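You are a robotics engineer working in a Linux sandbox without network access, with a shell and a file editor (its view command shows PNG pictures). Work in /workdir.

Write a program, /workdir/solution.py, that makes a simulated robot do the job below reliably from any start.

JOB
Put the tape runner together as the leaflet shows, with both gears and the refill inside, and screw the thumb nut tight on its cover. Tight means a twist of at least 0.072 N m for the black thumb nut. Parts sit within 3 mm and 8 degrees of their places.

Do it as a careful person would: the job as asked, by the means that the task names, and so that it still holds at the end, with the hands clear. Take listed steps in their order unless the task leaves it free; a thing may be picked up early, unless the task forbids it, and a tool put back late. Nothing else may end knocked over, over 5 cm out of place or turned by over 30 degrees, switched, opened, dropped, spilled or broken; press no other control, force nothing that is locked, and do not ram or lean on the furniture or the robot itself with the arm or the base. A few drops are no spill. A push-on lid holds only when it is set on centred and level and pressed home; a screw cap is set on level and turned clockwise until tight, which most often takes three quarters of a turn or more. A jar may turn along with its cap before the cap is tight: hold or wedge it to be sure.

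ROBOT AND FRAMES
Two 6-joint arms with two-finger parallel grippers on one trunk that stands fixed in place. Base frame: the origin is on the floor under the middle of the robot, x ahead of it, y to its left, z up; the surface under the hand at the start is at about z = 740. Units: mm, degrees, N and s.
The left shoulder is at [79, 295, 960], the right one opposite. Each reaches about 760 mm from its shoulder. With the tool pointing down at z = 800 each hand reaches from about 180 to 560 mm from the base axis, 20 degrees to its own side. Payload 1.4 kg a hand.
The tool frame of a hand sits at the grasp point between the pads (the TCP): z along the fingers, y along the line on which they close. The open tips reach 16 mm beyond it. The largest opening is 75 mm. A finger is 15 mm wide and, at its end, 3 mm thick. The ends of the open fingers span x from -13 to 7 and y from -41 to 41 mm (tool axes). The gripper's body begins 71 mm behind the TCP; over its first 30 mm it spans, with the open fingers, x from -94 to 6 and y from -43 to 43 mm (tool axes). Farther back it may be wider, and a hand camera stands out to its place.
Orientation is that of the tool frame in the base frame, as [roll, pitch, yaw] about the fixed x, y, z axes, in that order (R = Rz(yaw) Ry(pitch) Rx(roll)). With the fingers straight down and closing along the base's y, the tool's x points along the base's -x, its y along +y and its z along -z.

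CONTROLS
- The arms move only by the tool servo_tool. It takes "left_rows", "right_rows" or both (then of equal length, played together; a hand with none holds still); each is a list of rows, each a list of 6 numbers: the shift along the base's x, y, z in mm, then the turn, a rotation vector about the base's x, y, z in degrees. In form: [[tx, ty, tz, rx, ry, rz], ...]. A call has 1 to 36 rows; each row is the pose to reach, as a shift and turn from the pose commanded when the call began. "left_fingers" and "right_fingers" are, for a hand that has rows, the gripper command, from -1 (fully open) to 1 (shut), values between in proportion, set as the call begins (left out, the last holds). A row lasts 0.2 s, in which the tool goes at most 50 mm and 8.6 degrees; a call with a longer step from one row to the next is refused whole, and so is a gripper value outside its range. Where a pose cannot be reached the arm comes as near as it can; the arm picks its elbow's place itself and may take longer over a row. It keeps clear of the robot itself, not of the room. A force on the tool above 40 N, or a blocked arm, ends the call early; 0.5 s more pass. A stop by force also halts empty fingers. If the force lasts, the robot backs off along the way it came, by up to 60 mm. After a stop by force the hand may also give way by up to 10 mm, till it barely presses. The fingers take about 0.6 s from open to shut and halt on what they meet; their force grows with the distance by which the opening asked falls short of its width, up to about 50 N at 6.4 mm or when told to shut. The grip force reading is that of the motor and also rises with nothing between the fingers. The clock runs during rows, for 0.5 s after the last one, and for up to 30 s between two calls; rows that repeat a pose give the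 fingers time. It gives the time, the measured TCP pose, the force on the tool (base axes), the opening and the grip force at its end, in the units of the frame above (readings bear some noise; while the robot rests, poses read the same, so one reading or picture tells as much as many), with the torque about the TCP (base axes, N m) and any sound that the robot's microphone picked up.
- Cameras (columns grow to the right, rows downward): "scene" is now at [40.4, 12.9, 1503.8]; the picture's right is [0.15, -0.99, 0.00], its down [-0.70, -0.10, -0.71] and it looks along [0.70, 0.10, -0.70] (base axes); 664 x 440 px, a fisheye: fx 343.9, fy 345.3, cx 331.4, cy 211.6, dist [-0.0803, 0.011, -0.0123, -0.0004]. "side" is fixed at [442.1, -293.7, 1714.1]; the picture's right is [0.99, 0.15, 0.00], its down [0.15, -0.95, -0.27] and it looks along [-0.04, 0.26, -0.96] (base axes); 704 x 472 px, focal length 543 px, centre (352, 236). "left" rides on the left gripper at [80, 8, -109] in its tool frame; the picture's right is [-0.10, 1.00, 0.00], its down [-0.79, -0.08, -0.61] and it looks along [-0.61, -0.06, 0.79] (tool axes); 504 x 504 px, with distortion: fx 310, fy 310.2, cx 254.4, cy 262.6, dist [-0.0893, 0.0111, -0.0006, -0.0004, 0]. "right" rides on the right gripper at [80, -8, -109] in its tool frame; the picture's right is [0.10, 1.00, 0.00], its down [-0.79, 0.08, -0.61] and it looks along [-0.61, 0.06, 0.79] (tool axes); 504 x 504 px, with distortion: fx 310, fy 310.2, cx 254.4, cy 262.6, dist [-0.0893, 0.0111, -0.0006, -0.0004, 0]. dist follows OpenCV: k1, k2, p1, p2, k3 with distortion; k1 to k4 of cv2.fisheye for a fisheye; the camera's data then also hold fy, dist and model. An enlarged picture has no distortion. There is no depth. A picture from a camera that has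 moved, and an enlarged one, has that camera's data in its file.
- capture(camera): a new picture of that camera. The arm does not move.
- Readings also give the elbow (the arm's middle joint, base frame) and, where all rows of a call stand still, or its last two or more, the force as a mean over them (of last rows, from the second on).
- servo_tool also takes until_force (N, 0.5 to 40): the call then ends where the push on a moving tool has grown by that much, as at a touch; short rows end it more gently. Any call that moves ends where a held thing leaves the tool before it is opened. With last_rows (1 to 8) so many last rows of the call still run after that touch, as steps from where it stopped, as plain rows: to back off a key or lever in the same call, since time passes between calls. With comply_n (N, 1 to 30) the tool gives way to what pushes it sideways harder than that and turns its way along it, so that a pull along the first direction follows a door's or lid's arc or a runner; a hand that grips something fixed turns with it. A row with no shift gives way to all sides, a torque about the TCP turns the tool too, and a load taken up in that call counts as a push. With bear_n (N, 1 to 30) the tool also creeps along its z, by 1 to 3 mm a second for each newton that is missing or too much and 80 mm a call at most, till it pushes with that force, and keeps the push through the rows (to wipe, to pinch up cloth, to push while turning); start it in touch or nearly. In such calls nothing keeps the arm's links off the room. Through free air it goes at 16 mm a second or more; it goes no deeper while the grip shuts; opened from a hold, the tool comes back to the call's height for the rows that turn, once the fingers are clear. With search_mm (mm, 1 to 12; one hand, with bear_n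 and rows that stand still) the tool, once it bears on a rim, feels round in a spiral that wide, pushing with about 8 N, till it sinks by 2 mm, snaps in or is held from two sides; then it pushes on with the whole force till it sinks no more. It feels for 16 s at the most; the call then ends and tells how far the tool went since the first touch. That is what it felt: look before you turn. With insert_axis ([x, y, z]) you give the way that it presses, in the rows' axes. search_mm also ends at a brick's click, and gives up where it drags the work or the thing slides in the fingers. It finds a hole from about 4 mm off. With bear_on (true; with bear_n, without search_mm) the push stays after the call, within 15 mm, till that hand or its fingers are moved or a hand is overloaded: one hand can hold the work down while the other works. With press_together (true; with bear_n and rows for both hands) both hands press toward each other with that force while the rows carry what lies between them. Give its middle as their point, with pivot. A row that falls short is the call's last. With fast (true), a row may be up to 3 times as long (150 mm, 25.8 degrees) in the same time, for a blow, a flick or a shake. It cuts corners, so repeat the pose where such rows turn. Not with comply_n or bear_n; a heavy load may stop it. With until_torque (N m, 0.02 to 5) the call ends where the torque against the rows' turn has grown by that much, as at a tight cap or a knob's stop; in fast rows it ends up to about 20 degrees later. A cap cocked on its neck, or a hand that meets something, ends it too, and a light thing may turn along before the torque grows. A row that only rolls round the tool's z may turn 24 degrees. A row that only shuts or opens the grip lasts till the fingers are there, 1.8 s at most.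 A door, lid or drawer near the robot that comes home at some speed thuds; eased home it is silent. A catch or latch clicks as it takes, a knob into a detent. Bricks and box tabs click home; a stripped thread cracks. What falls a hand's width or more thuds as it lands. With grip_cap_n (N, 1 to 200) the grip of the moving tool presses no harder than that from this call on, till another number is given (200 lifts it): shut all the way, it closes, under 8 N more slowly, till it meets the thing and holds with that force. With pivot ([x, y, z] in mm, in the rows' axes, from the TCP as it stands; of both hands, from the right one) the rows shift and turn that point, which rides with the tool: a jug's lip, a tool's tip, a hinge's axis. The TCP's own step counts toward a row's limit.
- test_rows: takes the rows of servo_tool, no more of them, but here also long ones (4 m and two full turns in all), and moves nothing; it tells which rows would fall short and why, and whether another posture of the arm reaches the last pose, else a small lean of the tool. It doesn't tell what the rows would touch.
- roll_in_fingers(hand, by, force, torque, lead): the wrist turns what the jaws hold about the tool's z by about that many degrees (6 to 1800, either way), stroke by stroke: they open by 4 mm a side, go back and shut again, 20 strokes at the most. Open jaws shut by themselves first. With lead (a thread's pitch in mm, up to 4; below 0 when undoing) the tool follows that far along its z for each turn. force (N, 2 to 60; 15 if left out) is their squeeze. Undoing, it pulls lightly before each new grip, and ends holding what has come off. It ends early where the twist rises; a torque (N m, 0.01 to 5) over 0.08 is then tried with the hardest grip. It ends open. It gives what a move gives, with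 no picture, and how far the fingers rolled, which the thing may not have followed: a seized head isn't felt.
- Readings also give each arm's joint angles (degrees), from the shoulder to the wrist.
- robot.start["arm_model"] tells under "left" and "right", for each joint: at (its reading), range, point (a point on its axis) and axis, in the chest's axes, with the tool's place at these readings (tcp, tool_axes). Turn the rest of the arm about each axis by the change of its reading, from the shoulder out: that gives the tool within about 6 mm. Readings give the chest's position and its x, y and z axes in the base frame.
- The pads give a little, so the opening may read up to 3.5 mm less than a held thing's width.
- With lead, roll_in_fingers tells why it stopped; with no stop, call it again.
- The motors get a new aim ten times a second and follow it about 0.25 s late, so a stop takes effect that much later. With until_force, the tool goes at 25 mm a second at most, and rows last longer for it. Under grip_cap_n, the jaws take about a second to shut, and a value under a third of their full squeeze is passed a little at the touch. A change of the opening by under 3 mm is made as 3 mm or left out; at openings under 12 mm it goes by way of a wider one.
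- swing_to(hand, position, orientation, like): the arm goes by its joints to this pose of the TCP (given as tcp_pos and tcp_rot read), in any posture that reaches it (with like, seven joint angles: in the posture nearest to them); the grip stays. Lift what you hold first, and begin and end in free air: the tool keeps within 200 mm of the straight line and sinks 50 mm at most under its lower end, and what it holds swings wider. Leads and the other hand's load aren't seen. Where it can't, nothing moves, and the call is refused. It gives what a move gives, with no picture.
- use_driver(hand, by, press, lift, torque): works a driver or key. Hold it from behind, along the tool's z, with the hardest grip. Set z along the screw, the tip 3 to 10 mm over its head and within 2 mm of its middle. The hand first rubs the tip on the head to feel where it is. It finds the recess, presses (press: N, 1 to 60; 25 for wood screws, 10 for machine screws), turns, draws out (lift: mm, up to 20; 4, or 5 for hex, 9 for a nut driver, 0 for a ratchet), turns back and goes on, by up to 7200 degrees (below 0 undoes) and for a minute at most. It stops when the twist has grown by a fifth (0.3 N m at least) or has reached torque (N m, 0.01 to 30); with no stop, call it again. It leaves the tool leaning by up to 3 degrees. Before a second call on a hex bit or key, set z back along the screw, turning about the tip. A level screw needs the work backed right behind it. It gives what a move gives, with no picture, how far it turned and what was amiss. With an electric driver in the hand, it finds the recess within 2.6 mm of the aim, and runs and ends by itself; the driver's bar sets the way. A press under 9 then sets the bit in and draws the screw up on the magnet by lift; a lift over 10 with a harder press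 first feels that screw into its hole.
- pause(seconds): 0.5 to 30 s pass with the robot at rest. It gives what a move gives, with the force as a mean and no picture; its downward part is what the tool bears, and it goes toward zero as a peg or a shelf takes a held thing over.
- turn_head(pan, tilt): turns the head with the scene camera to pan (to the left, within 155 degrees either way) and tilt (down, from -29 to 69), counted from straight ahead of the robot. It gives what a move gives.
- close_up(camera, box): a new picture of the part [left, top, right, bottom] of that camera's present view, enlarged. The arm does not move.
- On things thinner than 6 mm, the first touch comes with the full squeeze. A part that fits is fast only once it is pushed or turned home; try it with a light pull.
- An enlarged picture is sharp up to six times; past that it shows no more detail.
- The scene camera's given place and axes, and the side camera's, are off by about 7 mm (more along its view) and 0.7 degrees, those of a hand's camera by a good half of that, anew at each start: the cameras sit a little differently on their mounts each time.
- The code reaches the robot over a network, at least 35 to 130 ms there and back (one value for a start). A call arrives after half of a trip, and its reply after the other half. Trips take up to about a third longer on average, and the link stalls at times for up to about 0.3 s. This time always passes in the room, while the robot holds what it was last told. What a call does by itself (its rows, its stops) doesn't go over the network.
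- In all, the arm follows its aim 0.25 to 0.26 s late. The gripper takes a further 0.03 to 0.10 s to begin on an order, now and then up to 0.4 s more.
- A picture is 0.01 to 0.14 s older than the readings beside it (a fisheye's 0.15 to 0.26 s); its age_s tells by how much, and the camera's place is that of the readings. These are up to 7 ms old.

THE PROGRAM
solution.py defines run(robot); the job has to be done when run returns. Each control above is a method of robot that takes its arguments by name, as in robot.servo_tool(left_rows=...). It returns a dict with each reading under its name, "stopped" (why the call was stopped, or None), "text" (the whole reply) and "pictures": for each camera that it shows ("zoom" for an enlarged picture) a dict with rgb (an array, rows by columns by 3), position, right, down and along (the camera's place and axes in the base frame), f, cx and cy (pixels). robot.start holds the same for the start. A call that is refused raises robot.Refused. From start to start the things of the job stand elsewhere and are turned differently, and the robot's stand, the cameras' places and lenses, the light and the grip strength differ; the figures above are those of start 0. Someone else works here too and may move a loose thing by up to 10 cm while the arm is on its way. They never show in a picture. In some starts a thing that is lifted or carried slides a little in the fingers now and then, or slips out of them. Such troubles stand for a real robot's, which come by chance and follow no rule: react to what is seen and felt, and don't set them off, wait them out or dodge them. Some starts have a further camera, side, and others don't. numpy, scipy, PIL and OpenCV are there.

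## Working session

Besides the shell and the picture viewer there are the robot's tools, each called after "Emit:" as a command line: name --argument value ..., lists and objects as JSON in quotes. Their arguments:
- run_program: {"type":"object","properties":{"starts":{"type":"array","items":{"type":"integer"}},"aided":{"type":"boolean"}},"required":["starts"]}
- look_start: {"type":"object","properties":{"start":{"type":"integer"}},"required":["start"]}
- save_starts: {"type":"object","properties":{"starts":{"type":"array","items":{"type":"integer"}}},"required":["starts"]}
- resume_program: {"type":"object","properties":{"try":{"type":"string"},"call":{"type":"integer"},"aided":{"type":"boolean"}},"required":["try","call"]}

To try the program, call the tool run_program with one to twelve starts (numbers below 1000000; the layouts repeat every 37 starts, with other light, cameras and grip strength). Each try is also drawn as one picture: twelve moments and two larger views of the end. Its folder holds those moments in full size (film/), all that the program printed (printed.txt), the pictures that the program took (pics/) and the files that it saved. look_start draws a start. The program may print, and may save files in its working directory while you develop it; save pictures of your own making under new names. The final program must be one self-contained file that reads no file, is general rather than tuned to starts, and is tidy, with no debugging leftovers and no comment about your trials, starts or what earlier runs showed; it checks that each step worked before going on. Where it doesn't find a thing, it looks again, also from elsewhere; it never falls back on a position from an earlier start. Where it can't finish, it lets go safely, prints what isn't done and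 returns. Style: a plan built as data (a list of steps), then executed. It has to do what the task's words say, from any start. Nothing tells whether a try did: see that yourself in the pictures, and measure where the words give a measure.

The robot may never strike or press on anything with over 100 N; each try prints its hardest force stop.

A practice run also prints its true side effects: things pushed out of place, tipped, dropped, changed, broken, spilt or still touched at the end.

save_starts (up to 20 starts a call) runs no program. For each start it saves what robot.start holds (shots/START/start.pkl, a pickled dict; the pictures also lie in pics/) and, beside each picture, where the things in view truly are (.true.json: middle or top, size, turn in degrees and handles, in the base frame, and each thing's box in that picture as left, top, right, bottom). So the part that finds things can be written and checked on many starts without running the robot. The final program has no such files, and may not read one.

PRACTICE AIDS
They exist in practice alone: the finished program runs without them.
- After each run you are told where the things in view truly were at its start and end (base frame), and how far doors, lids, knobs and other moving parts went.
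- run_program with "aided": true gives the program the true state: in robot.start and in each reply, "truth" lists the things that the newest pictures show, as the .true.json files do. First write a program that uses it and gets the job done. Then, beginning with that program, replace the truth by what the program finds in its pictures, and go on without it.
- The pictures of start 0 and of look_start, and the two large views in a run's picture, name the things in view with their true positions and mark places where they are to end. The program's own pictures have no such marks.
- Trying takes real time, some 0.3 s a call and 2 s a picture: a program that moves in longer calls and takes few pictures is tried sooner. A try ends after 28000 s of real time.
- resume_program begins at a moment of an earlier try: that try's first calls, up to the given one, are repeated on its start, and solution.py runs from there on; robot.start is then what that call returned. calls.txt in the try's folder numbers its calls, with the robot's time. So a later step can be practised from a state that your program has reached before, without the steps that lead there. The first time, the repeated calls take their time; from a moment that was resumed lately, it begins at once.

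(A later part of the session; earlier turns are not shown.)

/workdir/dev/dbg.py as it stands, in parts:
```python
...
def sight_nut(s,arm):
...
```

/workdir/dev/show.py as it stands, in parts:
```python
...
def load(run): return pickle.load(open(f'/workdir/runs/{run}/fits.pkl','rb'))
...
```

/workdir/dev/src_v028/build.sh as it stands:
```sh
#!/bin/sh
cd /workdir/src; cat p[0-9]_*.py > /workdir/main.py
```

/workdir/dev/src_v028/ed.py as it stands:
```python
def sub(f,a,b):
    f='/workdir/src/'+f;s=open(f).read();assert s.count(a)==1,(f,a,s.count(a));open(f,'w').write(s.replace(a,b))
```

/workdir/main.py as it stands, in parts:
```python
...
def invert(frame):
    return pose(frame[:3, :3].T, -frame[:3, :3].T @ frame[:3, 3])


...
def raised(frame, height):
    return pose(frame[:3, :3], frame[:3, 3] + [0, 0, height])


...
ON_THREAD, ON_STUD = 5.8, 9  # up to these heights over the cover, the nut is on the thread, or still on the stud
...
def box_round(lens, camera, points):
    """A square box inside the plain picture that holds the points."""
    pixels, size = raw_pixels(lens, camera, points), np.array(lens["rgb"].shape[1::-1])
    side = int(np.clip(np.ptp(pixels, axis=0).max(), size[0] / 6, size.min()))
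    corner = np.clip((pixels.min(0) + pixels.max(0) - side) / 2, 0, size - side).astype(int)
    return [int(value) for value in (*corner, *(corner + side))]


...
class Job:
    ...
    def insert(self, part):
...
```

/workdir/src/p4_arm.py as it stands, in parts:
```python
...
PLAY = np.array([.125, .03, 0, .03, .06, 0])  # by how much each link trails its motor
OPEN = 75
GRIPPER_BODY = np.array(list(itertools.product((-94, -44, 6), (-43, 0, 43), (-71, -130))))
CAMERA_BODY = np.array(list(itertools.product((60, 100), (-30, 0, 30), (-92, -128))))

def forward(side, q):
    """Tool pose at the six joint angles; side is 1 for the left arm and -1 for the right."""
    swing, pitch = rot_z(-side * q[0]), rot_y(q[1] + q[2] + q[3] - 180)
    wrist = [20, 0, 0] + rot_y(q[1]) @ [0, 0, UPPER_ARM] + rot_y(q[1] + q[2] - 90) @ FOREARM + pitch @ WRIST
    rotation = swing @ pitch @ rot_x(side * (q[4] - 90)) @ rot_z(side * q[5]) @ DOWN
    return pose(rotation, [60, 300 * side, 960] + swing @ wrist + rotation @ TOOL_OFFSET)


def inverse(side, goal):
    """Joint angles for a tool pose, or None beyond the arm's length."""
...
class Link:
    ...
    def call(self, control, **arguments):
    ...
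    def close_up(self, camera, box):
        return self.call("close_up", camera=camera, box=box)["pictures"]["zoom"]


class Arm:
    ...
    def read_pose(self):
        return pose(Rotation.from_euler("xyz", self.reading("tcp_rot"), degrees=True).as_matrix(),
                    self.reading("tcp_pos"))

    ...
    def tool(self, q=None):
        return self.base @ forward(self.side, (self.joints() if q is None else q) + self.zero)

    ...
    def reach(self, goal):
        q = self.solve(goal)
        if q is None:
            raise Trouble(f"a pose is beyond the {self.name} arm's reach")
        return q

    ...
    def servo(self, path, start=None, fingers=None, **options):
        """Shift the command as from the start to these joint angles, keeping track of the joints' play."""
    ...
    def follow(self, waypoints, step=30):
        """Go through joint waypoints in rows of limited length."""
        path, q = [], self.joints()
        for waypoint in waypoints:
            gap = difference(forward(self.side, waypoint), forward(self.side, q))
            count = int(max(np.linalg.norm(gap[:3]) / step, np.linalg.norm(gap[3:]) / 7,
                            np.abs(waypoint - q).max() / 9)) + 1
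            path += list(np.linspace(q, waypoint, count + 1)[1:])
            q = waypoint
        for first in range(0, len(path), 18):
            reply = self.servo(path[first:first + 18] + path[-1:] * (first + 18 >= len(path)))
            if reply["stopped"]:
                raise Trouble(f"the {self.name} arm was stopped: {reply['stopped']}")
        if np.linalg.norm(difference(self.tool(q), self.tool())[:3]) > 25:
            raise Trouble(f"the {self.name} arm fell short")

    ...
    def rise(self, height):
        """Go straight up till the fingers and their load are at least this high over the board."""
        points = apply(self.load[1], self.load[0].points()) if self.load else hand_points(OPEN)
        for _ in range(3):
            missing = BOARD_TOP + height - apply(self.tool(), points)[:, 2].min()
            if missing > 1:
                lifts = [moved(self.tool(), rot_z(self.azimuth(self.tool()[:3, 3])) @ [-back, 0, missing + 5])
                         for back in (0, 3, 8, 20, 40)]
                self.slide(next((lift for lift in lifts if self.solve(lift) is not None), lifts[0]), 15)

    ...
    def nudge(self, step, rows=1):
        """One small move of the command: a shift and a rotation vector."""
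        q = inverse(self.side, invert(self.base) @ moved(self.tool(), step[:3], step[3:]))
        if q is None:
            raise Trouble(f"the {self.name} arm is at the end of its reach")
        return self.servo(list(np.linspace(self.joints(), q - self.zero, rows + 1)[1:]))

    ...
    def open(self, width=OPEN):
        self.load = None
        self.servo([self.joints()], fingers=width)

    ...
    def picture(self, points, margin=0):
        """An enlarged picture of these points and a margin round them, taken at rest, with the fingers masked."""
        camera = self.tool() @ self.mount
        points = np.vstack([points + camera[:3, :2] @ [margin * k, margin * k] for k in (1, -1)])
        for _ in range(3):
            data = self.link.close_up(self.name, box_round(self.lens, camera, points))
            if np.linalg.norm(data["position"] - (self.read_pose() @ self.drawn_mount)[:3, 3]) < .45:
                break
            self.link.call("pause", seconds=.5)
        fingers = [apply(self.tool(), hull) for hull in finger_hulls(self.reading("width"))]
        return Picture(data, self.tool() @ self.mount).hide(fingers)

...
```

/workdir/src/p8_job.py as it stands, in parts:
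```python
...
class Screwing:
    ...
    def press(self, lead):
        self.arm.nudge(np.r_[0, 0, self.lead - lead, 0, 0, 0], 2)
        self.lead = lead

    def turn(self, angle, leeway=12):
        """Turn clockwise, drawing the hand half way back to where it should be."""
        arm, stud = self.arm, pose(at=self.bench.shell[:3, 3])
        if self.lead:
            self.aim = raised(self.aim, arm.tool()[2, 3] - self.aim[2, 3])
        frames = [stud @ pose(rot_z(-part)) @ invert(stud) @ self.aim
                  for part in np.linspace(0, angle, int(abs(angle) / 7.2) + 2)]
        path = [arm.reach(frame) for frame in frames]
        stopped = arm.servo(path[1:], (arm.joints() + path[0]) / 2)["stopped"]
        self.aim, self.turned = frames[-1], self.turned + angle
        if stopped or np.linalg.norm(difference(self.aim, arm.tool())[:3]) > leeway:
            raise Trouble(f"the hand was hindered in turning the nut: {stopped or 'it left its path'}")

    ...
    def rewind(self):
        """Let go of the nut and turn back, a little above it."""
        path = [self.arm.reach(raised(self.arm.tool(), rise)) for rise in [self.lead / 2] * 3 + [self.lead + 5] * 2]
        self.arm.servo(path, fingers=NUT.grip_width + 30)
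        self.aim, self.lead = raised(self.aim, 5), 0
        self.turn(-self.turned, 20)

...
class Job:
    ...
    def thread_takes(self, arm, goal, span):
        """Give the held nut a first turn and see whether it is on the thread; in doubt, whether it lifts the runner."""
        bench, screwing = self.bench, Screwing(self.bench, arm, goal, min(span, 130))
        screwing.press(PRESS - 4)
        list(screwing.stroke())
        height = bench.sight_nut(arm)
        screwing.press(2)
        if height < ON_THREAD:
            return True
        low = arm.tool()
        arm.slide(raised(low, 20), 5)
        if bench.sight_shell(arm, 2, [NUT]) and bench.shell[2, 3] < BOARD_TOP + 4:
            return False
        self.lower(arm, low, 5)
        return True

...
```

View /workdir/v/f.png

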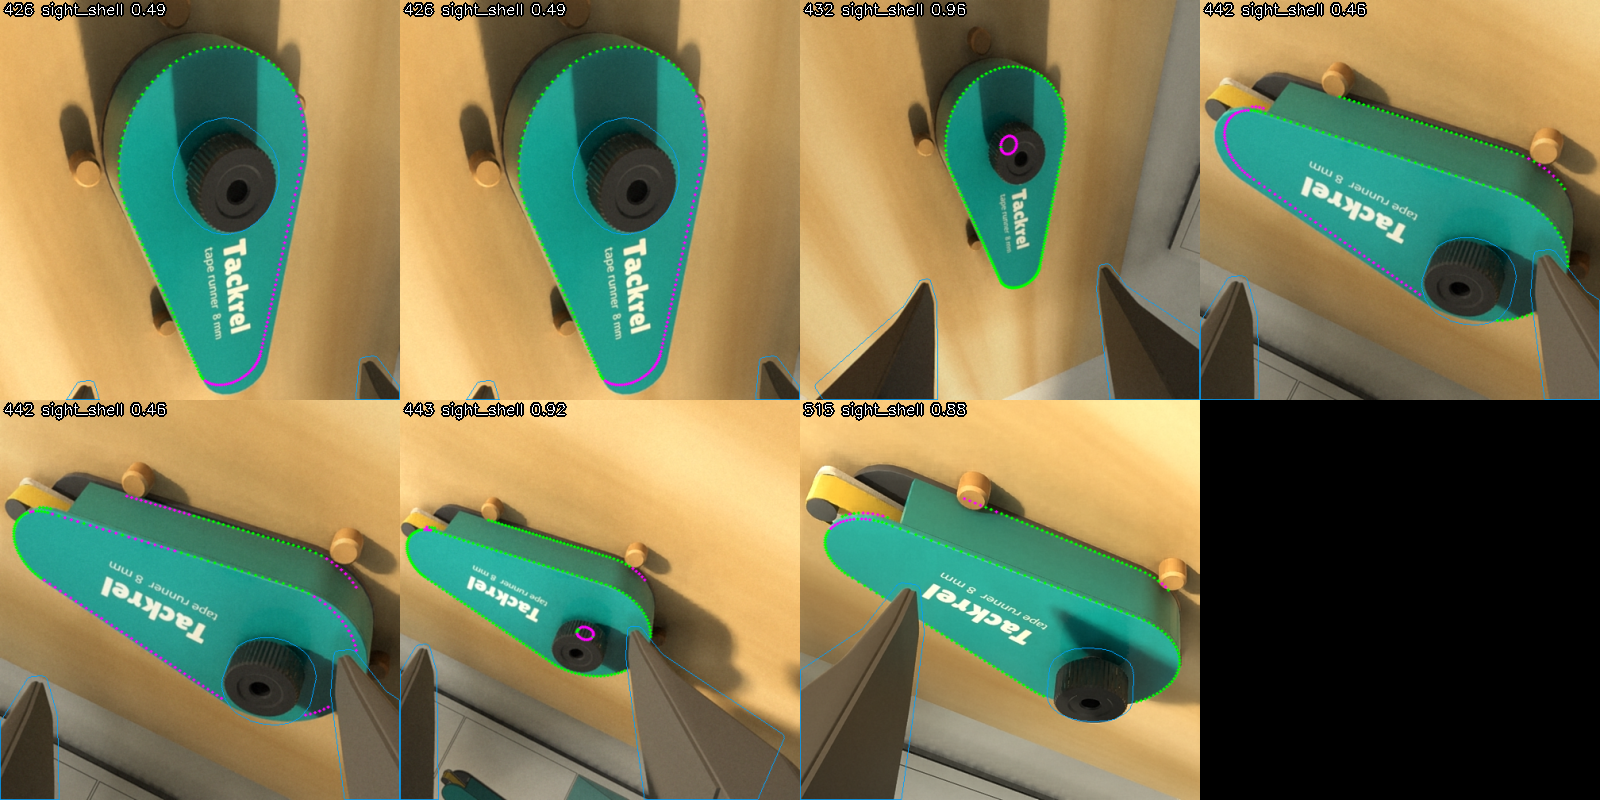

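```bash
cd /workdir; cat > dev/drift2.py <<'E'
import sys,glob;sys.path.insert(0,'/workdir/dev')
from show import *
np.set_printoptions(precision=2,suppress=True)
for run in sys.argv[1:]:
    D=load(run);P=D['pics'];st=pickle.load(open(sorted(glob.glob(f'/workdir/runs/{run}/state_*.pkl'))[0],'rb'))
    first=min(int(f.split('_')[-1][:-4]) for f in glob.glob(f'/workdir/runs/{run}/state_*.pkl'))
    R={1:[],-1:[]}
    for n,p in P.items():
        if n<=first: continue
        for a,side in zip(st['arms'],(1,-1)):
            q=M.inverse(side,M.invert(a['base'])@p['camera']@M.invert(a['mount']))
            if q is None: continue
            read=M.forward(side,q-a['zero']);c=read@a['drawn_mount'];d=np.array(p['data']['position'])-c[:3,3]
            if np.linalg.norm(d)<5: R[side].append(read[:3,:3].T@d)
    for s,r in R.items():
        if r: r=np.array(r);print(run,s,len(r),'median',np.median(r,0),'mad',np.median(abs(r-np.median(r,0)),0),'pct',np.percentile(np.linalg.norm(r,axis=1),[50,75,90,100]))
E
python3 dev/drift2.py 028_start4 028_start15 028_start82 028_start6
```

```text
028_start4 1 132 median [-0.14 -0.63  0.18] mad [0.5  0.38 0.25] pct [1.06 1.44 1.73 3.91]
028_start4 -1 4 median [-0.09  1.1  -0.21] mad [0.2  0.21 0.34] pct [1.16 1.33 1.54 1.68]
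028_start15 1 129 median [ 0.44 -0.88  0.03] mad [0.23 0.17 0.19] pct [1.07 1.25 1.41 2.29]
028_start15 -1 11 median [-0.49 -0.11  0.28] mad [0.41 0.64 0.22] pct [1.09 1.67 1.83 1.9 ]
028_start82 1 65 median [-0.5  -0.1   0.31] mad [0.65 0.27 0.17] pct [1.09 1.39 1.46 2.07]
028_start82 -1 8 median [ 0.05 -0.87  0.12] mad [0.45 0.28 0.15] pct [1.31 1.79 2.13 2.13]
028_start6 1 76 median [-0.79  0.42  0.01] mad [0.2  0.36 0.25] pct [1.12 1.29 1.44 2.19]
```

```bash
cd /workdir/src; cat > /tmp/e.py <<'E'
import sys,re;sys.path.insert(0,'/workdir/src')
from ed import sub
sub('p4_arm.py',"""        for _ in range(3):
            data = self.link.close_up(self.name, box_round(self.lens, camera, points))
            if np.linalg.norm(data["position"] - (self.read_pose() @ self.drawn_mount)[:3, 3]) < .45:
                break
            self.link.call("pause", seconds=.5)
""","""        data = self.link.close_up(self.name, box_round(self.lens, camera, points))
""")
sub('p4_arm.py',"taken at rest, with the fingers masked.","with the fingers masked.")
sub('p4_arm.py',"path[-1:] * (first + 18 >= len(path)))","path[-1:] * REST * (first + 18 >= len(path)))")
sub('p4_arm.py',"OPEN = 75\n","OPEN = 75\nREST = 4  # still rows after which the arm has stopped creeping\n")
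sub('p8_job.py',"""        self.arm.nudge(np.r_[0, 0, self.lead - lead, 0, 0, 0], 2)
""","""        self.arm.servo([self.arm.reach(raised(self.arm.tool(), self.lead - lead))] * REST)
""")
sub('p8_job.py',"def turn(self, angle, leeway=12):","def turn(self, angle, rest=0, leeway=12):")
sub('p8_job.py',"arm.servo(path[1:], (arm","arm.servo(path[1:] + path[-1:] * rest, (arm")
sub('p8_job.py',"self.turn(-self.turned, 20)","self.turn(-self.turned, REST, 20)")
sub('p8_job.py',"""        height = bench.sight_nut(arm)
        screwing.press(2)
        if height < ON_THREAD:
""","""        screwing.press(3)
        if bench.sight_nut(arm) < ON_THREAD:
""")
E
python3 /tmp/e.py; sh build.sh; cd ..; python3 -c "import main"; cat > solution.py <<'E'
import sys; sys.path.insert(0,'/workdir/dev')
from dbg import *
M.ATTEMPTS=4
E
```

```text
(no output)
```

Emit:
run_program --starts '[0,3,5,9,14,17,22,25]' --aided true

```text
start 0: the program ran to its end; ended at 751 s after 566 calls; force stops 0; side effects: none; picture: runs/034_start0/film.png
truly, at the start (base frame, mm): large red gear middle [368.0, 25.0, 756.0], turned -95.0 degrees; small blue gear middle [534.0, -192.0, 756.0], turned 167.0 degrees; tape refill middle [367.0, 210.0, 754.0], turned -31.0 degrees; teal runner cover middle [621.0, 55.0, 757.0], turned -71.0 degrees; black thumb nut middle [300.0, 65.0, 754.0], turned -96.0 degrees; grey runner shell middle [462.0, 75.0, 762.0], turned -45.0 degrees; runner parts board middle [435.0, 53.0, 747.0], turned -45.0 degrees; tape runner leaflet middle [609.0, 308.0, 873.0], turned -48.0 degrees
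truly, at the end (base frame, mm): large red gear middle [445.0, 94.0, 758.0], turned -127.0 degrees; small blue gear middle [466.0, 72.0, 758.0], turned -154.0 degrees; tape refill middle [469.0, 68.0, 760.0], turned -48.0 degrees; teal runner cover middle [464.0, 74.0, 760.0], turned -46.0 degrees; black thumb nut middle [445.0, 94.0, 774.0], turned -60.0 degrees; tape runner leaflet middle [609.0, 308.0, 873.0], turned -48.0 degrees
The tape runner is together and its thumb nut is tight.

start 3: the program ran to its end; ended at 311 s after 247 calls; force stops 0; side effects: none; picture: runs/034_start3/film.png
truly, at the start (base frame, mm): large red gear middle [411.0, 149.0, 756.0], turned -66.0 degrees; small blue gear middle [369.0, -105.0, 756.0], turned 102.0 degrees; tape refill middle [544.0, 303.0, 752.0], turned 99.0 degrees; teal runner cover middle [637.0, -47.0, 755.0], turned -97.0 degrees; black thumb nut middle [427.0, 4.0, 754.0], turned 170.0 degrees; runner parts board middle [495.0, 30.0, 747.0], turned -90.0 degrees; grey runner shell middle [530.0, 26.0, 762.0], turned -90.0 degrees; foam sticker f middle [640.0, -473.0, 754.0], turned -90.0 degrees; red foam heart middle [637.0, -539.0, 754.0], turned -90.0 degrees; foam sticker o middle [640.0, -605.0, 754.0], turned -90.0 degrees
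truly, at the end (base frame, mm): large red gear middle [530.0, 55.0, 758.0], turned -25.0 degrees; small blue gear middle [530.0, 24.0, 758.0], turned 74.0 degrees; tape refill middle [530.0, 19.0, 760.0], turned -91.0 degrees; teal runner cover middle [637.0, -47.0, 755.0], turned -97.0 degrees; black thumb nut middle [446.0, -86.0, 754.0], turned 166.0 degrees; foam sticker f middle [640.0, -473.0, 754.0], turned -90.0 degrees; red foam heart middle [637.0, -539.0, 754.0], turned -90.0 degrees; foam sticker o middle [640.0, -605.0, 754.0], turned -90.0 degrees
Trying to put the cover on: no hand can take the cover where it lies.
Trying to put the cover on: no hand can take the cover where it lies.
Trying to put the cover on: no hand can take the cover where it lies.
Trying to put the cover on: no hand can take the cover where it lies.
Not done: put the cover on; start the thumb nut on the stud; screw the thumb nut tight.

start 5: the program ran to its end; ended at 833 s after 617 calls; force stops 0; side effects: none; picture: runs/034_start5/film.png
truly, at the start (base frame, mm): large red gear middle [399.0, -74.0, 756.0], turned -154.0 degrees; small blue gear middle [309.0, 77.0, 753.0], turned 49.0 degrees; tape refill middle [560.0, 223.0, 754.0], turned 111.0 degrees; teal runner cover middle [586.0, 71.0, 755.0], turned 87.0 degrees; black thumb nut middle [367.0, 76.0, 754.0], turned 41.0 degrees; runner parts board middle [445.0, 30.0, 747.0], turned -90.0 degrees; grey runner shell middle [480.0, 26.0, 762.0], turned -90.0 degrees
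truly, at the end (base frame, mm): large red gear middle [482.0, 49.0, 758.0], turned 174.0 degrees; small blue gear middle [481.0, 19.0, 758.0], turned -109.0 degrees; tape refill middle [481.0, 14.0, 760.0], turned -90.0 degrees; teal runner cover middle [481.0, 22.0, 760.0], turned -92.0 degrees; black thumb nut middle [482.0, 50.0, 774.0], turned 57.0 degrees; foam sticker f middle [590.0, -473.0, 754.0], turned -90.0 degrees; red foam heart middle [587.0, -539.0, 754.0], turned -90.0 degrees; foam sticker o middle [590.0, -605.0, 754.0], turned -90.0 degrees
Trying to put the blue gear on the short post: the blue gear has been moved.
Trying to put the cover on: the fingers did not get round the cover.
The tape runner is together and its thumb nut is tight.

start 9: the program ran to its end; ended at 201 s after 152 calls; force stops 0; side effects: none; picture: runs/034_start9/film.png
truly, at the start (base frame, mm): large red gear middle [297.0, -158.0, 756.0], turned 176.0 degrees; small blue gear middle [256.0, -74.0, 752.0], turned -66.0 degrees; tape refill middle [501.0, 165.0, 754.0], turned 172.0 degrees; teal runner cover middle [455.0, -287.0, 758.0], turned -176.0 degrees; black thumb nut middle [347.0, -144.0, 754.0], turned -109.0 degrees; runner parts board middle [395.0, -70.0, 747.0], turned -90.0 degrees; grey runner shell middle [430.0, -74.0, 762.0], turned -90.0 degrees; tape runner leaflet middle [688.0, 44.0, 873.0], turned -91.0 degrees
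truly, at the end (base frame, mm): large red gear middle [431.0, -48.0, 758.0], turned -174.0 degrees; small blue gear middle [256.0, -74.0, 752.0], turned -66.0 degrees; tape refill middle [501.0, 165.0, 754.0], turned 172.0 degrees; teal runner cover middle [455.0, -287.0, 758.0], turned -176.0 degrees; black thumb nut middle [347.0, -144.0, 754.0], turned -109.0 degrees; foam sticker f middle [540.0, -573.0, 754.0], turned -90.0 degrees; red foam heart middle [537.0, -639.0, 754.0], turned -90.0 degrees; foam sticker o middle [540.0, -705.0, 754.0], turned -90.0 degrees; foam sticker p middle [618.0, -573.0, 754.0], turned -90.0 degrees; foam sticker c middle [618.0, -639.0, 754.0], turned -90.0 degrees; runner parts board middle [395.0, -70.0, 747.0], turned -90.0 degrees
Trying to put the blue gear on the short post: no hand can take the blue gear where it lies.
Trying to put the blue gear on the short post: no hand can take the blue gear where it lies.
Trying to put the blue gear on the short post: no hand can take the blue gear where it lies.
Trying to put the blue gear on the short post: no hand can take the blue gear where it lies.
Not done: put the blue gear on the short post; put the refill over both hubs; put the cover on; start the thumb nut on the stud; screw the thumb nut tight.

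start 14: the program ran to its end; ended at 968 s after 667 calls; force stops 0; side effects: none; picture: runs/034_start14/film.png
truly, at the start (base frame, mm): large red gear middle [415.0, 186.0, 756.0], turned 29.0 degrees; small blue gear middle [354.0, -44.0, 747.0], turned 34.0 degrees; tape refill middle [553.0, 356.0, 749.0], turned 158.0 degrees; teal runner cover middle [583.0, -47.0, 758.0], turned 21.0 degrees; black thumb nut middle [473.0, 59.0, 754.0], turned 134.0 degrees; runner parts board middle [495.0, 80.0, 747.0], turned -90.0 degrees; grey runner shell middle [530.0, 76.0, 762.0], turned -90.0 degrees
truly, at the end (base frame, mm): large red gear middle [532.0, 100.0, 758.0], turned 100.0 degrees; small blue gear middle [531.0, 70.0, 758.0], turned -73.0 degrees; tape refill middle [532.0, 65.0, 760.0], turned -91.0 degrees; teal runner cover middle [531.0, 73.0, 760.0], turned -91.0 degrees; black thumb nut middle [532.0, 100.0, 774.0], turned 176.0 degrees; red foam heart middle [637.0, -489.0, 754.0], turned -90.0 degrees; foam sticker f middle [640.0, -423.0, 754.0], turned -90.0 degrees; foam sticker o middle [640.0, -555.0, 754.0], turned -90.0 degrees
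Trying to put the refill over both hubs: the refill slipped out of the fingers.
Trying to put the refill over both hubs: the refill slipped out of the fingers.
The tape runner is together and its thumb nut is tight.

start 17: the program ran to its end; ended at 836 s after 609 calls; force stops 0; side effects: none; picture: runs/034_start17/film.png
truly, at the start (base frame, mm): large red gear middle [386.0, 13.0, 756.0], turned 162.0 degrees; small blue gear middle [494.0, 178.0, 756.0], turned 144.0 degrees; tape refill middle [496.0, 297.0, 751.0], turned 156.0 degrees; teal runner cover middle [524.0, -222.0, 758.0], turned 151.0 degrees; black thumb nut middle [477.0, -83.0, 754.0], turned 143.0 degrees; runner parts board middle [445.0, 30.0, 747.0], turned -90.0 degrees; grey runner shell middle [480.0, 26.0, 762.0], turned -90.0 degrees; foam sticker f middle [590.0, -473.0, 754.0], turned -90.0 degrees; red foam heart middle [587.0, -539.0, 754.0], turned -90.0 degrees; foam sticker o middle [590.0, -605.0, 754.0], turned -90.0 degrees; foam sticker p middle [668.0, -473.0, 754.0], turned -90.0 degrees
truly, at the end (base frame, mm): large red gear middle [481.0, 52.0, 758.0], turned 61.0 degrees; small blue gear middle [480.0, 22.0, 758.0], turned 113.0 degrees; tape refill middle [480.0, 17.0, 760.0], turned -92.0 degrees; teal runner cover middle [481.0, 26.0, 760.0], turned -92.0 degrees; black thumb nut middle [481.0, 53.0, 774.0], turned -142.0 degrees; foam sticker f middle [590.0, -473.0, 754.0], turned -90.0 degrees; red foam heart middle [587.0, -539.0, 754.0], turned -90.0 degrees; foam sticker o middle [590.0, -605.0, 754.0], turned -90.0 degrees
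Trying to put the refill over both hubs: the refill is not where it was seen.
The tape runner is together and its thumb nut is tight.

start 22: the program ran to its end; ended at 1078 s after 806 calls; force stops 0; side effects: none; picture: runs/034_start22/film.png
truly, at the start (base frame, mm): large red gear middle [405.0, -48.0, 756.0], turned 73.0 degrees; small blue gear middle [427.0, -302.0, 756.0], turned -147.0 degrees; tape refill middle [501.0, 200.0, 748.0], turned 177.0 degrees; teal runner cover middle [551.0, 83.0, 758.0], turned 139.0 degrees; black thumb nut middle [371.0, -118.0, 754.0], turned 103.0 degrees; runner parts board middle [445.0, -70.0, 747.0], turned -90.0 degrees; grey runner shell middle [480.0, -74.0, 762.0], turned -90.0 degrees
truly, at the end (base frame, mm): large red gear middle [481.0, -45.0, 758.0], turned 17.0 degrees; small blue gear middle [480.0, -76.0, 758.0], turned -67.0 degrees; tape refill middle [479.0, -81.0, 760.0], turned -92.0 degrees; teal runner cover middle [480.0, -73.0, 760.0], turned -92.0 degrees; black thumb nut middle [481.0, -45.0, 774.0], turned -158.0 degrees; foam sticker f middle [590.0, -573.0, 754.0], turned -90.0 degrees; red foam heart middle [587.0, -639.0, 754.0], turned -90.0 degrees; foam sticker o middle [590.0, -705.0, 754.0], turned -90.0 degrees
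Trying to put the cover on: the cover is not in its place.
Trying to put the cover on: the cover is not in its place.
The tape runner is together and its thumb nut is tight.

start 25: the program ran to its end; ended at 231 s after 190 calls; force stops 0; side effects: none; picture: runs/034_start25/film.png
truly, at the start (base frame, mm): large red gear middle [429.0, -19.0, 756.0], turned 34.0 degrees; small blue gear middle [358.0, -148.0, 752.0], turned 125.0 degrees; tape refill middle [636.0, 194.0, 750.0], turned 87.0 degrees; teal runner cover middle [589.0, -180.0, 758.0], turned 83.0 degrees; black thumb nut middle [407.0, 134.0, 754.0], turned -178.0 degrees; runner parts board middle [495.0, 30.0, 747.0], turned -90.0 degrees; grey runner shell middle [530.0, 26.0, 762.0], turned -90.0 degrees
truly, at the end (base frame, mm): large red gear middle [530.0, 53.0, 758.0], turned 2.0 degrees; small blue gear middle [529.0, 22.0, 758.0], turned -109.0 degrees; tape refill middle [636.0, 194.0, 750.0], turned 87.0 degrees; teal runner cover middle [590.0, -180.0, 758.0], turned 83.0 degrees; black thumb nut middle [407.0, 134.0, 754.0], turned -178.0 degrees; foam sticker f middle [640.0, -473.0, 754.0], turned -90.0 degrees; red foam heart middle [637.0, -539.0, 754.0], turned -90.0 degrees; foam sticker o middle [640.0, -605.0, 754.0], turned -90.0 degrees
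Trying to put the refill over both hubs: no hand can take the refill where it lies.
Trying to put the refill over both hubs: no hand can take the refill where it lies.
Trying to put the refill over both hubs: no hand can take the refill where it lies.
Trying to put the refill over both hubs: no hand can take the refill where it lies.
Not done: put the refill over both hubs; put the cover on; start the thumb nut on the stud; screw the thumb nut tight.
```

```bash
cd /workdir; ls; ls runs | tail -20; wc -l src/*.py main.py; cat solution.py
```

```text
__pycache__
dev
kin0.py
main.py
mont.py
pics
runs
sheet.py
shots
solution.py
solution.py.bak
src
start0
summ.py
v
025_start49
026_start49
027_start39
028_start15
028_start4
028_start6
028_start82
029_start4
030_start4
031_start4
032_start15
033_start15
034_start0
034_start14
034_start17
034_start22
034_start25
034_start3
034_start5
034_start9
     2 src/ed.py
    83 src/p1_geometry.py
   167 src/p2_parts.py
   223 src/p3_vision.py
   281 src/p4_arm.py
    66 src/p5_calibration.py
   239 src/p6_bench.py
   118 src/p7_planning.py
   338 src/p8_job.py
    37 src/p9_run.py
  1552 main.py
  3106 total
import sys; sys.path.insert(0,'/workdir/dev')
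from dbg import *
M.ATTEMPTS=4
```

```bash
cd /workdir; cat src/p1_geometry.py src/p2_parts.py
```

```text
"""Put the tape runner together: red gear, blue gear, refill, cover, thumb nut.

The head camera finds the parts.  Each arm calibrates itself against the shell, so that
poses are kept in one level frame that is tied to the shell.  Hand cameras measure the
parts, lying or held, by fitting edge models.  Units are mm, degrees and N.
"""
import itertools
from dataclasses import dataclass, field, replace

import cv2
import numpy as np
from scipy.linalg import block_diag
from scipy.optimize import least_squares
from scipy.spatial.transform import Rotation


class Trouble(Exception):
    """An action did not work out, and the step has to be tried again."""


# ----------------------------------------------------------------------------- geometry

def cos_sin(angle):
    return np.cos(np.radians(angle)), np.sin(np.radians(angle))


def rot_x(angle):
    c, s = cos_sin(angle)
    return np.array([[1, 0, 0], [0, c, -s], [0, s, c]])


def rot_y(angle):
    c, s = cos_sin(angle)
    return np.array([[c, 0, s], [0, 1, 0], [-s, 0, c]])


def rot_z(angle):
    c, s = cos_sin(angle)
    return np.array([[c, -s, 0], [s, c, 0], [0, 0, 1]])


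def pose(rotation=np.eye(3), at=(0, 0, 0)):
    matrix = np.eye(4)
    matrix[:3, :3], matrix[:3, 3] = rotation, at
    return matrix


def invert(frame):
    return pose(frame[:3, :3].T, -frame[:3, :3].T @ frame[:3, 3])


def apply(frame, points):
    return np.asarray(points, float) @ frame[:3, :3].T + frame[:3, 3]


def moved(frame, shift=(0, 0, 0), turn=(0, 0, 0)):
    """The frame shifted, and turned about its own origin, in the outer axes."""
    return pose(Rotation.from_rotvec(turn, degrees=True).as_matrix() @ frame[:3, :3], frame[:3, 3] + shift)


def raised(frame, height):
    return pose(frame[:3, :3], frame[:3, 3] + [0, 0, height])


def levelled(frame, height=None):
    """The frame without its tilt, at its own height or the given one."""
    return pose(rot_z(bearing(frame[:, 0])), (*frame[:2, 3], frame[2, 3] if height is None else height))


def difference(goal, frame):
    """Shift and rotation vector that take the frame to the goal."""
    turn = Rotation.from_matrix(goal[:3, :3] @ frame[:3, :3].T).as_rotvec(degrees=True)
    return np.r_[goal[:3, 3] - frame[:3, 3], turn]


def tilt_of(frame):
    return np.degrees(np.arccos(np.clip(frame[2, 2], -1, 1)))


def bearing(vector):
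    return np.degrees(np.arctan2(vector[1], vector[0]))


# -------------------------------------------------------------------------------- parts

# An edge is known by the colour mix that is higher on its inner side; "any" has no sign.
MIXES = {"red": (1, -1, 0), "blue": (-1, 0, 1), "teal": (-1, .6, .4), "yellow": (0, 1, -1),
         "grey": (1, -.6, -.4), "white": (0, 0, 1), "black": (-.2, -.8, 0), "light": (.33, .34, .33),
         "dim": (-.33, -.34, -.33), "any": (.33, .34, .33)}
MIX_INDEX = {None: -1, **{name: index for index, name in enumerate(MIXES)}}
MIX_WEIGHTS = np.array(list(MIXES.values()), np.float32)
IS_HUE = np.abs(MIX_WEIGHTS.sum(1)) < .1


def arc(x, radius, count, start=0, end=360):
    """Points and outward normals of an arc about (x, 0)."""
    normals = np.column_stack(cos_sin(start + (end - start) * (np.arange(count) + .5) / count))
    return np.c_[normals * radius + [x, 0], normals]


def teardrop(back, length, nose, count, reach=None):
    """Outline round two circles; with reach, it is open and its sides end at that share."""
    angle = np.degrees(np.arccos((back - nose) / length))
    pieces = [arc(0, back, 3 * count, angle, 360 - angle)]
    if reach is None:
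        pieces.append(arc(length, nose, 2 * count, -angle, angle))
    share = (reach or 1) * (np.arange(2 * count)[:, None] + .5) / (2 * count)
    for normal in (np.array(cos_sin(angle)), np.array(cos_sin(-angle))):
        points = (1 - share) * back * normal + share * (nose * normal + [length, 0])
        pieces.append(np.c_[points, np.tile(normal, (2 * count, 1))])
    return np.vstack(pieces)


def bar(start, end, half_width, count):
    return np.array([[x, side * half_width, 0, side] for side in (1, -1) for x in np.linspace(start, end, count)])


def rim(outline, z, near, far, teeth=0):
    """Edge samples: point, normal, tangent, mix on the near and the far side, half a tooth pitch."""
    return np.array([[x, y, z, nx, ny, 0, -ny, nx, 0, MIX_INDEX[near], MIX_INDEX[far], teeth]
                     for x, y, nx, ny in outline])


@dataclass(eq=False)
class Part:
    """The origin lies in the underside, on the main bore; x points to the nose."""
    name: str
    colour: str
    rims: list                # edges that are fixed to the part
    solids: list              # (x, radius, length, end radius, bottom, top)
    flanks: list = field(default_factory=list)  # (x, radius, bottom, top, mix) of upright cylinders
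    round: bool = True
    gloss: float = 0          # sides that face the eye less than this mirror the board
    grip_width: float = 0
    grip_floor: float = 0     # the finger tips stay above this height on the part
    grip_force: float = 20
    grip_skews: tuple = (0,)  # turns of the fingers from square across an oblong part
    seat: tuple = (0, 0, 0)   # its place on the shell
    guide: float = 0          # height over the seat at which it first meets a stud or hub
    spans: tuple = (0,)       # room that the hand wants there for turning it

    @property
    def radius(self):
        return self.solids[0][1]

    @property
    def height(self):
        return max(solid[5] for solid in self.solids)

    def shell_points(self):
        """For each solid, points round its bottom and top."""
        for x, radius, length, end, bottom, top in self.solids:
            ring = np.vstack([arc(x, radius, 20), arc(x + length, end, 12)])[:, :2]
            yield np.vstack([np.c_[ring, np.full(len(ring), z)] for z in (bottom, top)])

    def points(self):
        return np.vstack(list(self.shell_points()))

    def middle(self):
        points = self.points()
        return (points.min(0) + points.max(0)) / 2

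    def span(self):
        return np.ptp(self.points()[:, 0])

    def distance(self, points):
        """Signed distance of points, given in the part's frame, from its solids."""
        gaps = []
        for x, radius, length, end, bottom, top in self.solids:
            along, across = points[..., 0] - x, np.abs(points[..., 1])
            taper = (radius - end) / length if length else 0
            foot = np.clip(along - across * taper / np.sqrt(1 - taper ** 2), 0, length)
            sideways = np.hypot(along - foot, across) - (radius - taper * foot)
            gaps.append(np.maximum(sideways, np.maximum(bottom - points[..., 2], points[..., 2] - top)))
        return np.min(gaps, 0)

    def edges(self, eye):
        """The edge samples that are in sight from the eye, and the mix of each."""
        rows = list(self.rims)
        for x, radius, bottom, top, mix in self.flanks:
            sight = eye[:2] - [x, 0]
            spread = np.degrees(np.arccos(min(1, radius / np.hypot(*sight))))
            for c, s in (cos_sin(bearing(sight) + spread), cos_sin(bearing(sight) - spread)):
                rows.append([[x + radius * c, radius * s, z, c, s, 0, 0, 0, 1, MIX_INDEX[mix], MIX_INDEX[mix], 0]
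                             for z in np.linspace(bottom, top, 6)])
        rows = np.vstack(rows)
        rays = eye - rows[:, :3]
        rays /= np.linalg.norm(rays, axis=1, keepdims=True)
        facing = (rays * rows[:, 3:6]).sum(1)
        mixes = np.where(facing > self.gloss, rows[:, 9], rows[:, 10]).astype(int)
        probes = rays[:, None] * np.geomspace(1, 40, 28)[:, None]
        seen = (mixes >= 0) & (self.distance(rows[:, None, :3] + probes).min(1) > -.15)
        backed = (self.distance(rows[:, None, :3] - probes).min(1) < -.1) & ((facing < 0) | (facing > self.gloss))
        mixes[backed & (mixes == MIX_INDEX[self.colour])] = MIX_INDEX["any"]
        return rows[seen], mixes[seen]


def gear(name, colour, radius, hub, bore, **details):
    rims = [rim(arc(0, radius - .05, 80), -.2, colour, None, 1), rim(arc(0, radius, 80), 2.85, None, colour, 1),
            rim(arc(0, bore, 40), 14, "dim", "dim"), rim(arc(0, hub, 30), 12.8, "any", "any"),
            rim(arc(0, hub - 1.2, 24), 14, "any", "any"), rim(arc(0, hub, 24), 2.9, "any", None)]
    solids = [(0, radius, 0, radius, 0, 2.9), (0, hub, 0, hub, 2, 12.8), (0, hub - 1.2, 0, hub - 1.2, 2, 14)]
    return Part(name, colour, rims, solids, [(0, hub, 4, 12, "any")], grip_width=2 * hub, grip_floor=7, **details)


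SHELL = Part(
    "shell", "black",
    [rim(teardrop(26.9, 69.9, 12.9, 14), -.3, "black", None), rim(teardrop(26.9, 69.9, 12.9, 14), 2.15, None, "black"),
     rim(teardrop(24.37, 69.9, 10.5, 12, .85), 6.87, "any", "black"),
     rim(teardrop(23.02, 69.9, 9.14, 12, .85), 6.87, "any", "any"),
     rim(arc(31, 2.2, 20), 14.85, "light", "light"), rim(arc(0, 3, 24), 19.2, "light", None)],
    [(0, 26.9, 69.9, 12.9, 0, 2.15), (0, 24.37, 62, 12, 2, 6.87), (0, 3, 0, 3, 2, 19.2), (0, 2.5, 0, 2.5, 19, 27),
     (31, 2.2, 0, 2.2, 2, 14.85)],
    [(0, 2.55, 21.7, 24.6, "light"), (0, 3, 8.7, 17.2, "any"), (31, 2.2, 7.7, 12.7, "any")], round=False)
RED_GEAR = gear("red gear", "red", 19.66, 7.03, 3.52, seat=(0, 0, 2.2), guide=25)
BLUE_GEAR = gear("blue gear", "blue", 12.64, 6.03, 2.73, seat=(31, 0, 2.2), guide=13)
REFILL = Part(
    "refill", "yellow",
    [rim(arc(0, 18.46, 70), 10, "any", "yellow"), rim(arc(0, 18.46, 40, 85, 300), 1.5, "yellow", None),
     rim(arc(0, 9.8, 44), 10, "white", "white"), rim(arc(0, 7.58, 36), 10, "dim", "dim"),
     rim(arc(31.1, 10.9, 44), 10, "any", "yellow"), rim(arc(31.1, 8.79, 40), 10, "white", "white"),
     rim(arc(31.1, 6.58, 32), 10, "dim", "dim"), rim(arc(86.33, 3.63, 24), 9.84, "black", "black"),
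     rim(bar(46, 79, 2.12, 14), 10, "any", "white")],
    [(0, 18.46, 0, 18.46, 0, 10), (31.1, 10.9, 0, 10.9, 0, 10), (44, 3.6, 42.3, 3.6, 0, 9.8)],
    round=False, grip_width=36.9, grip_floor=4.3, grip_skews=(0, 10, -10, 25, 40), seat=(0, 0, 5.2), guide=11)
COVER = Part(
    "cover", "teal",
    [rim(teardrop(26.85, 69.9, 12.73, 18), 17.6, "any", "teal"), rim(arc(69.9, 12.73, 30, -78, 78), 15.6, "teal", None),
     rim(teardrop(26.9, 69.9, 12.93, 18, .78), 0, "teal", None), rim(arc(0, 3.58, 30), 17.6, "any", "any")],
    [(0, 26.85, 69.9, 12.73, 15.6, 17.6), (0, 26.85, 44, 17.9, 0, 17.6)],
    round=False, gloss=.35, grip_width=53.7, grip_floor=7, grip_skews=(0, 8, -8, 25, -25, 42, -42),
    seat=(0, 0, 2.2), guide=9.5)
NUT = Part(
    "thumb nut", "black",
    [rim(arc(0, 11, 70), 9.1, None, "black", .7), rim(arc(0, 11, 70), .7, "black", None, .7),
     rim(arc(0, 2.85, 24), 8.9, "dim", "dim"), rim(arc(0, 3.37, 24), 9.55, "any", "any"),
     rim(arc(0, 6.8, 30), 9.95, "any", "any"), rim(arc(0, 6.15, 30), 9.55, "any", "any")],
    [(0, 11, 0, 11, .7, 8.9), (0, 7, 0, 7, 0, 8.9)], [(0, 11, 1, 8.5, "black")],
    grip_width=22, grip_floor=2.5, grip_force=24, seat=(0, 0, 23.5), guide=3.5, spans=(180, 150, 120, 90, 60))
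NUT_ON_COVER = replace(NUT, rims=[NUT.rims[0], rim(arc(0, 11, 70), .7, "grey", None, .7), NUT.rims[2]],
                       flanks=[(0, 11, 1, 8.5, "grey")])
COVER_TOP = COVER.seat[2] + COVER.height
NOSE = Part("cover's nose", "teal", [], [], grip_floor=.5, seat=(52, 0, COVER_TOP))
ON_THREAD, ON_STUD = 5.8, 9  # up to these heights over the cover, the nut is on the thread, or still on the stud

BOARD_TOP, BOARD_THICKNESS = 749, 9
BOARD_MIDDLE, BOARD_HALF = np.array([24, -35]), np.array([250, 130])  # from the shell in its cradle
LEAFLET_FOOT = 150                                                     # along the shell's y
```

```bash
cd /workdir; cat src/p7_planning.py
```

```text
# ----------------------------------------------------------------------------- planning

DEAD_END = 40  # cost of a spot from which no one hold takes the part to the shell


@dataclass
class Hold:
    """A way to hold a part: the tool's pose in the part's frame."""
    tool: np.ndarray
    lean: float
    skew: float
    opening: float


def holds(part):
    """All the holds that are considered.  Leaning the hand about the fingers' line adds reach."""
    if part.round:
        yaws = [(yaw, 0) for yaw in range(0, 360, 15)]
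    else:
        yaws = [(end + skew, skew) for end in (0, 180) for skew in part.grip_skews]
    for (yaw, skew), lean in itertools.product(yaws, (-14, 0, 10, 20, 30, 40, 50)):
        rotation = rot_z(yaw) @ rot_y(-lean) @ DOWN
        tip = np.array([1 + max(lean, 0) / 12, 0, 16])
        lowest = min(rotation[2] @ ([x, 0, 16] - tip) for x in (-4.5, 7))
        yield Hold(pose(rotation, [0, 0, part.grip_floor - lowest] - rotation @ tip), lean, skew,
                   min(OPEN, part.grip_width + 14 + abs(skew) / 3))


class Planner:
    """Chooses arm and hold, and a place on the board to change the hold where one will not do."""

    def __init__(self, bench):
        self.bench = bench

    def reach_cost(self, arm, part, frame, opening):
        cost = arm.strain(frame)
        if np.isfinite(cost):
            high = raised(frame, max(0, BOARD_TOP + CARRY + 26 - frame[2, 3]))
            cost += arm.strain(high) / 2 + self.bench.crowding(frame, opening, part)
        return cost

    def pick_cost(self, arm, part, place, hold):
        cost = self.reach_cost(arm, part, place @ hold.tool, hold.opening)
        return cost + (hold.lean / 30) ** 2 + (hold.skew / 16) ** 2

    def seating(self, arm, part, tool):
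        """For a part held like this: the cost of seating it, its pose on the shell, and the room to turn it."""
        seats, costs = [pose(rot_z(-yaw), part.seat) for yaw in range(0, 360 if part.round else 1, 10)], []
        for seat in seats:
            frame = self.bench.shell @ seat @ tool
            turned = abs((bearing(-frame[:, 0]) - arm.azimuth(frame[:3, 3]) + 180) % 360 - 180)
            costs.append(self.reach_cost(arm, part, frame, part.grip_width + 8) + turned / 200)
        cost, first, span = min((max((2 * costs)[first:first + span // 10 + 1]) + (part.spans[0] - span) / 40, first, span)
                                for first in range(len(seats)) for span in part.spans)
        return cost + (tilt_of(tool @ pose(DOWN)) / 17) ** 2, seats[first], span

    def seating_holds(self, part):
        """The holds, with their arm and cost, in which the part can go onto the shell."""
        options, known = [], {}
        for arm, hold in itertools.product(self.bench.arms, holds(part)):
            if abs(hold.skew) <= 10 and hold.lean <= 40:
                key = (arm, hold.lean) if part.round else id(hold)
                if not part.round or key not in known:
                    known[key] = self.seating(arm, part, hold.tool)[0] + abs(hold.skew) / 8
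                if np.isfinite(known[key]):
                    options.append((known[key], arm, hold))
        return options

    def best_seating(self, part):
        """For a part on the shell: the best arm and hold, the part's pose to begin with, and the room to turn."""
        options = self.seating_holds(part)
        if not options:
            raise Trouble(f"no hand gets at the {part.name}")
        _, arm, hold = min(options, key=lambda option: option[0])
        return arm, hold, *self.seating(arm, part, hold.tool)[1:]

    def spots(self, part, seating_holds):
        """Free places on the board, with the cost of taking the part from there to the shell."""
        bench, found = self.bench, []
        things = bench.things(part)
        cheapest = sorted(seating_holds, key=lambda option: option[0])[:48]
        for x, y, yaw in itertools.product(range(-200, 201, 50), range(-90, 91, 45),
                                           (0,) if part.round else range(0, 360, 30)):
            place = bench.board @ pose(rot_z(yaw), (*(BOARD_MIDDLE + [x, y]), 0))
            points = apply(place, part.points() * [1, 1, 0] + [0, 0, 1])
            if bench.beyond_board(points).max() < -8 and all(
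                    other.distance(apply(invert(at), points) * [1, 1, 0] + [0, 0, 1]).min() > 24 for other, at in things):
                cost = DEAD_END
                for seating_cost, arm, hold in cheapest:
                    if seating_cost < cost:
                        cost = min(cost, seating_cost + self.pick_cost(arm, part, place, hold))
                found.append((cost, place))
        return sorted(found, key=lambda spot: spot[0])

    def staging(self, arm, part, tool, opening, spots):
        """Cost and pose of the best spot at which a part held like this can be laid down."""
        best = np.inf, None
        for cost, spot in spots:
            for yaw in range(0, 360, 30) if part.round else (0,):
                if cost < best[0]:
                    place = spot @ pose(rot_z(yaw))
                    total = cost + self.reach_cost(arm, part, place @ tool, opening)
                    best = min(best, (total, place), key=lambda option: option[0])
        return best

    def plans(self, part):
        """Ways to take the part, the best first: (arm, hold, whether it goes straight onto the shell)."""
        place, seating_holds = self.bench.places[part], self.seating_holds(part)
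        plans = [(cost + self.pick_cost(arm, part, place, hold), arm, hold, True) for cost, arm, hold in seating_holds]
        if min((plan[0] for plan in plans), default=np.inf) > 5:
            spots = self.spots(part, seating_holds)
            picks = [(self.pick_cost(arm, part, place, hold), arm, hold)
                     for arm, hold in itertools.product(self.bench.arms, holds(part))]
            for cost, arm, hold in sorted(picks, key=lambda pick: pick[0])[:12]:
                plans.append((3 + cost + self.staging(arm, part, hold.tool, hold.opening, spots)[0], arm, hold, False))
        return [plan[1:] for plan in sorted(plans, key=lambda plan: plan[0]) if np.isfinite(plan[0])]
```

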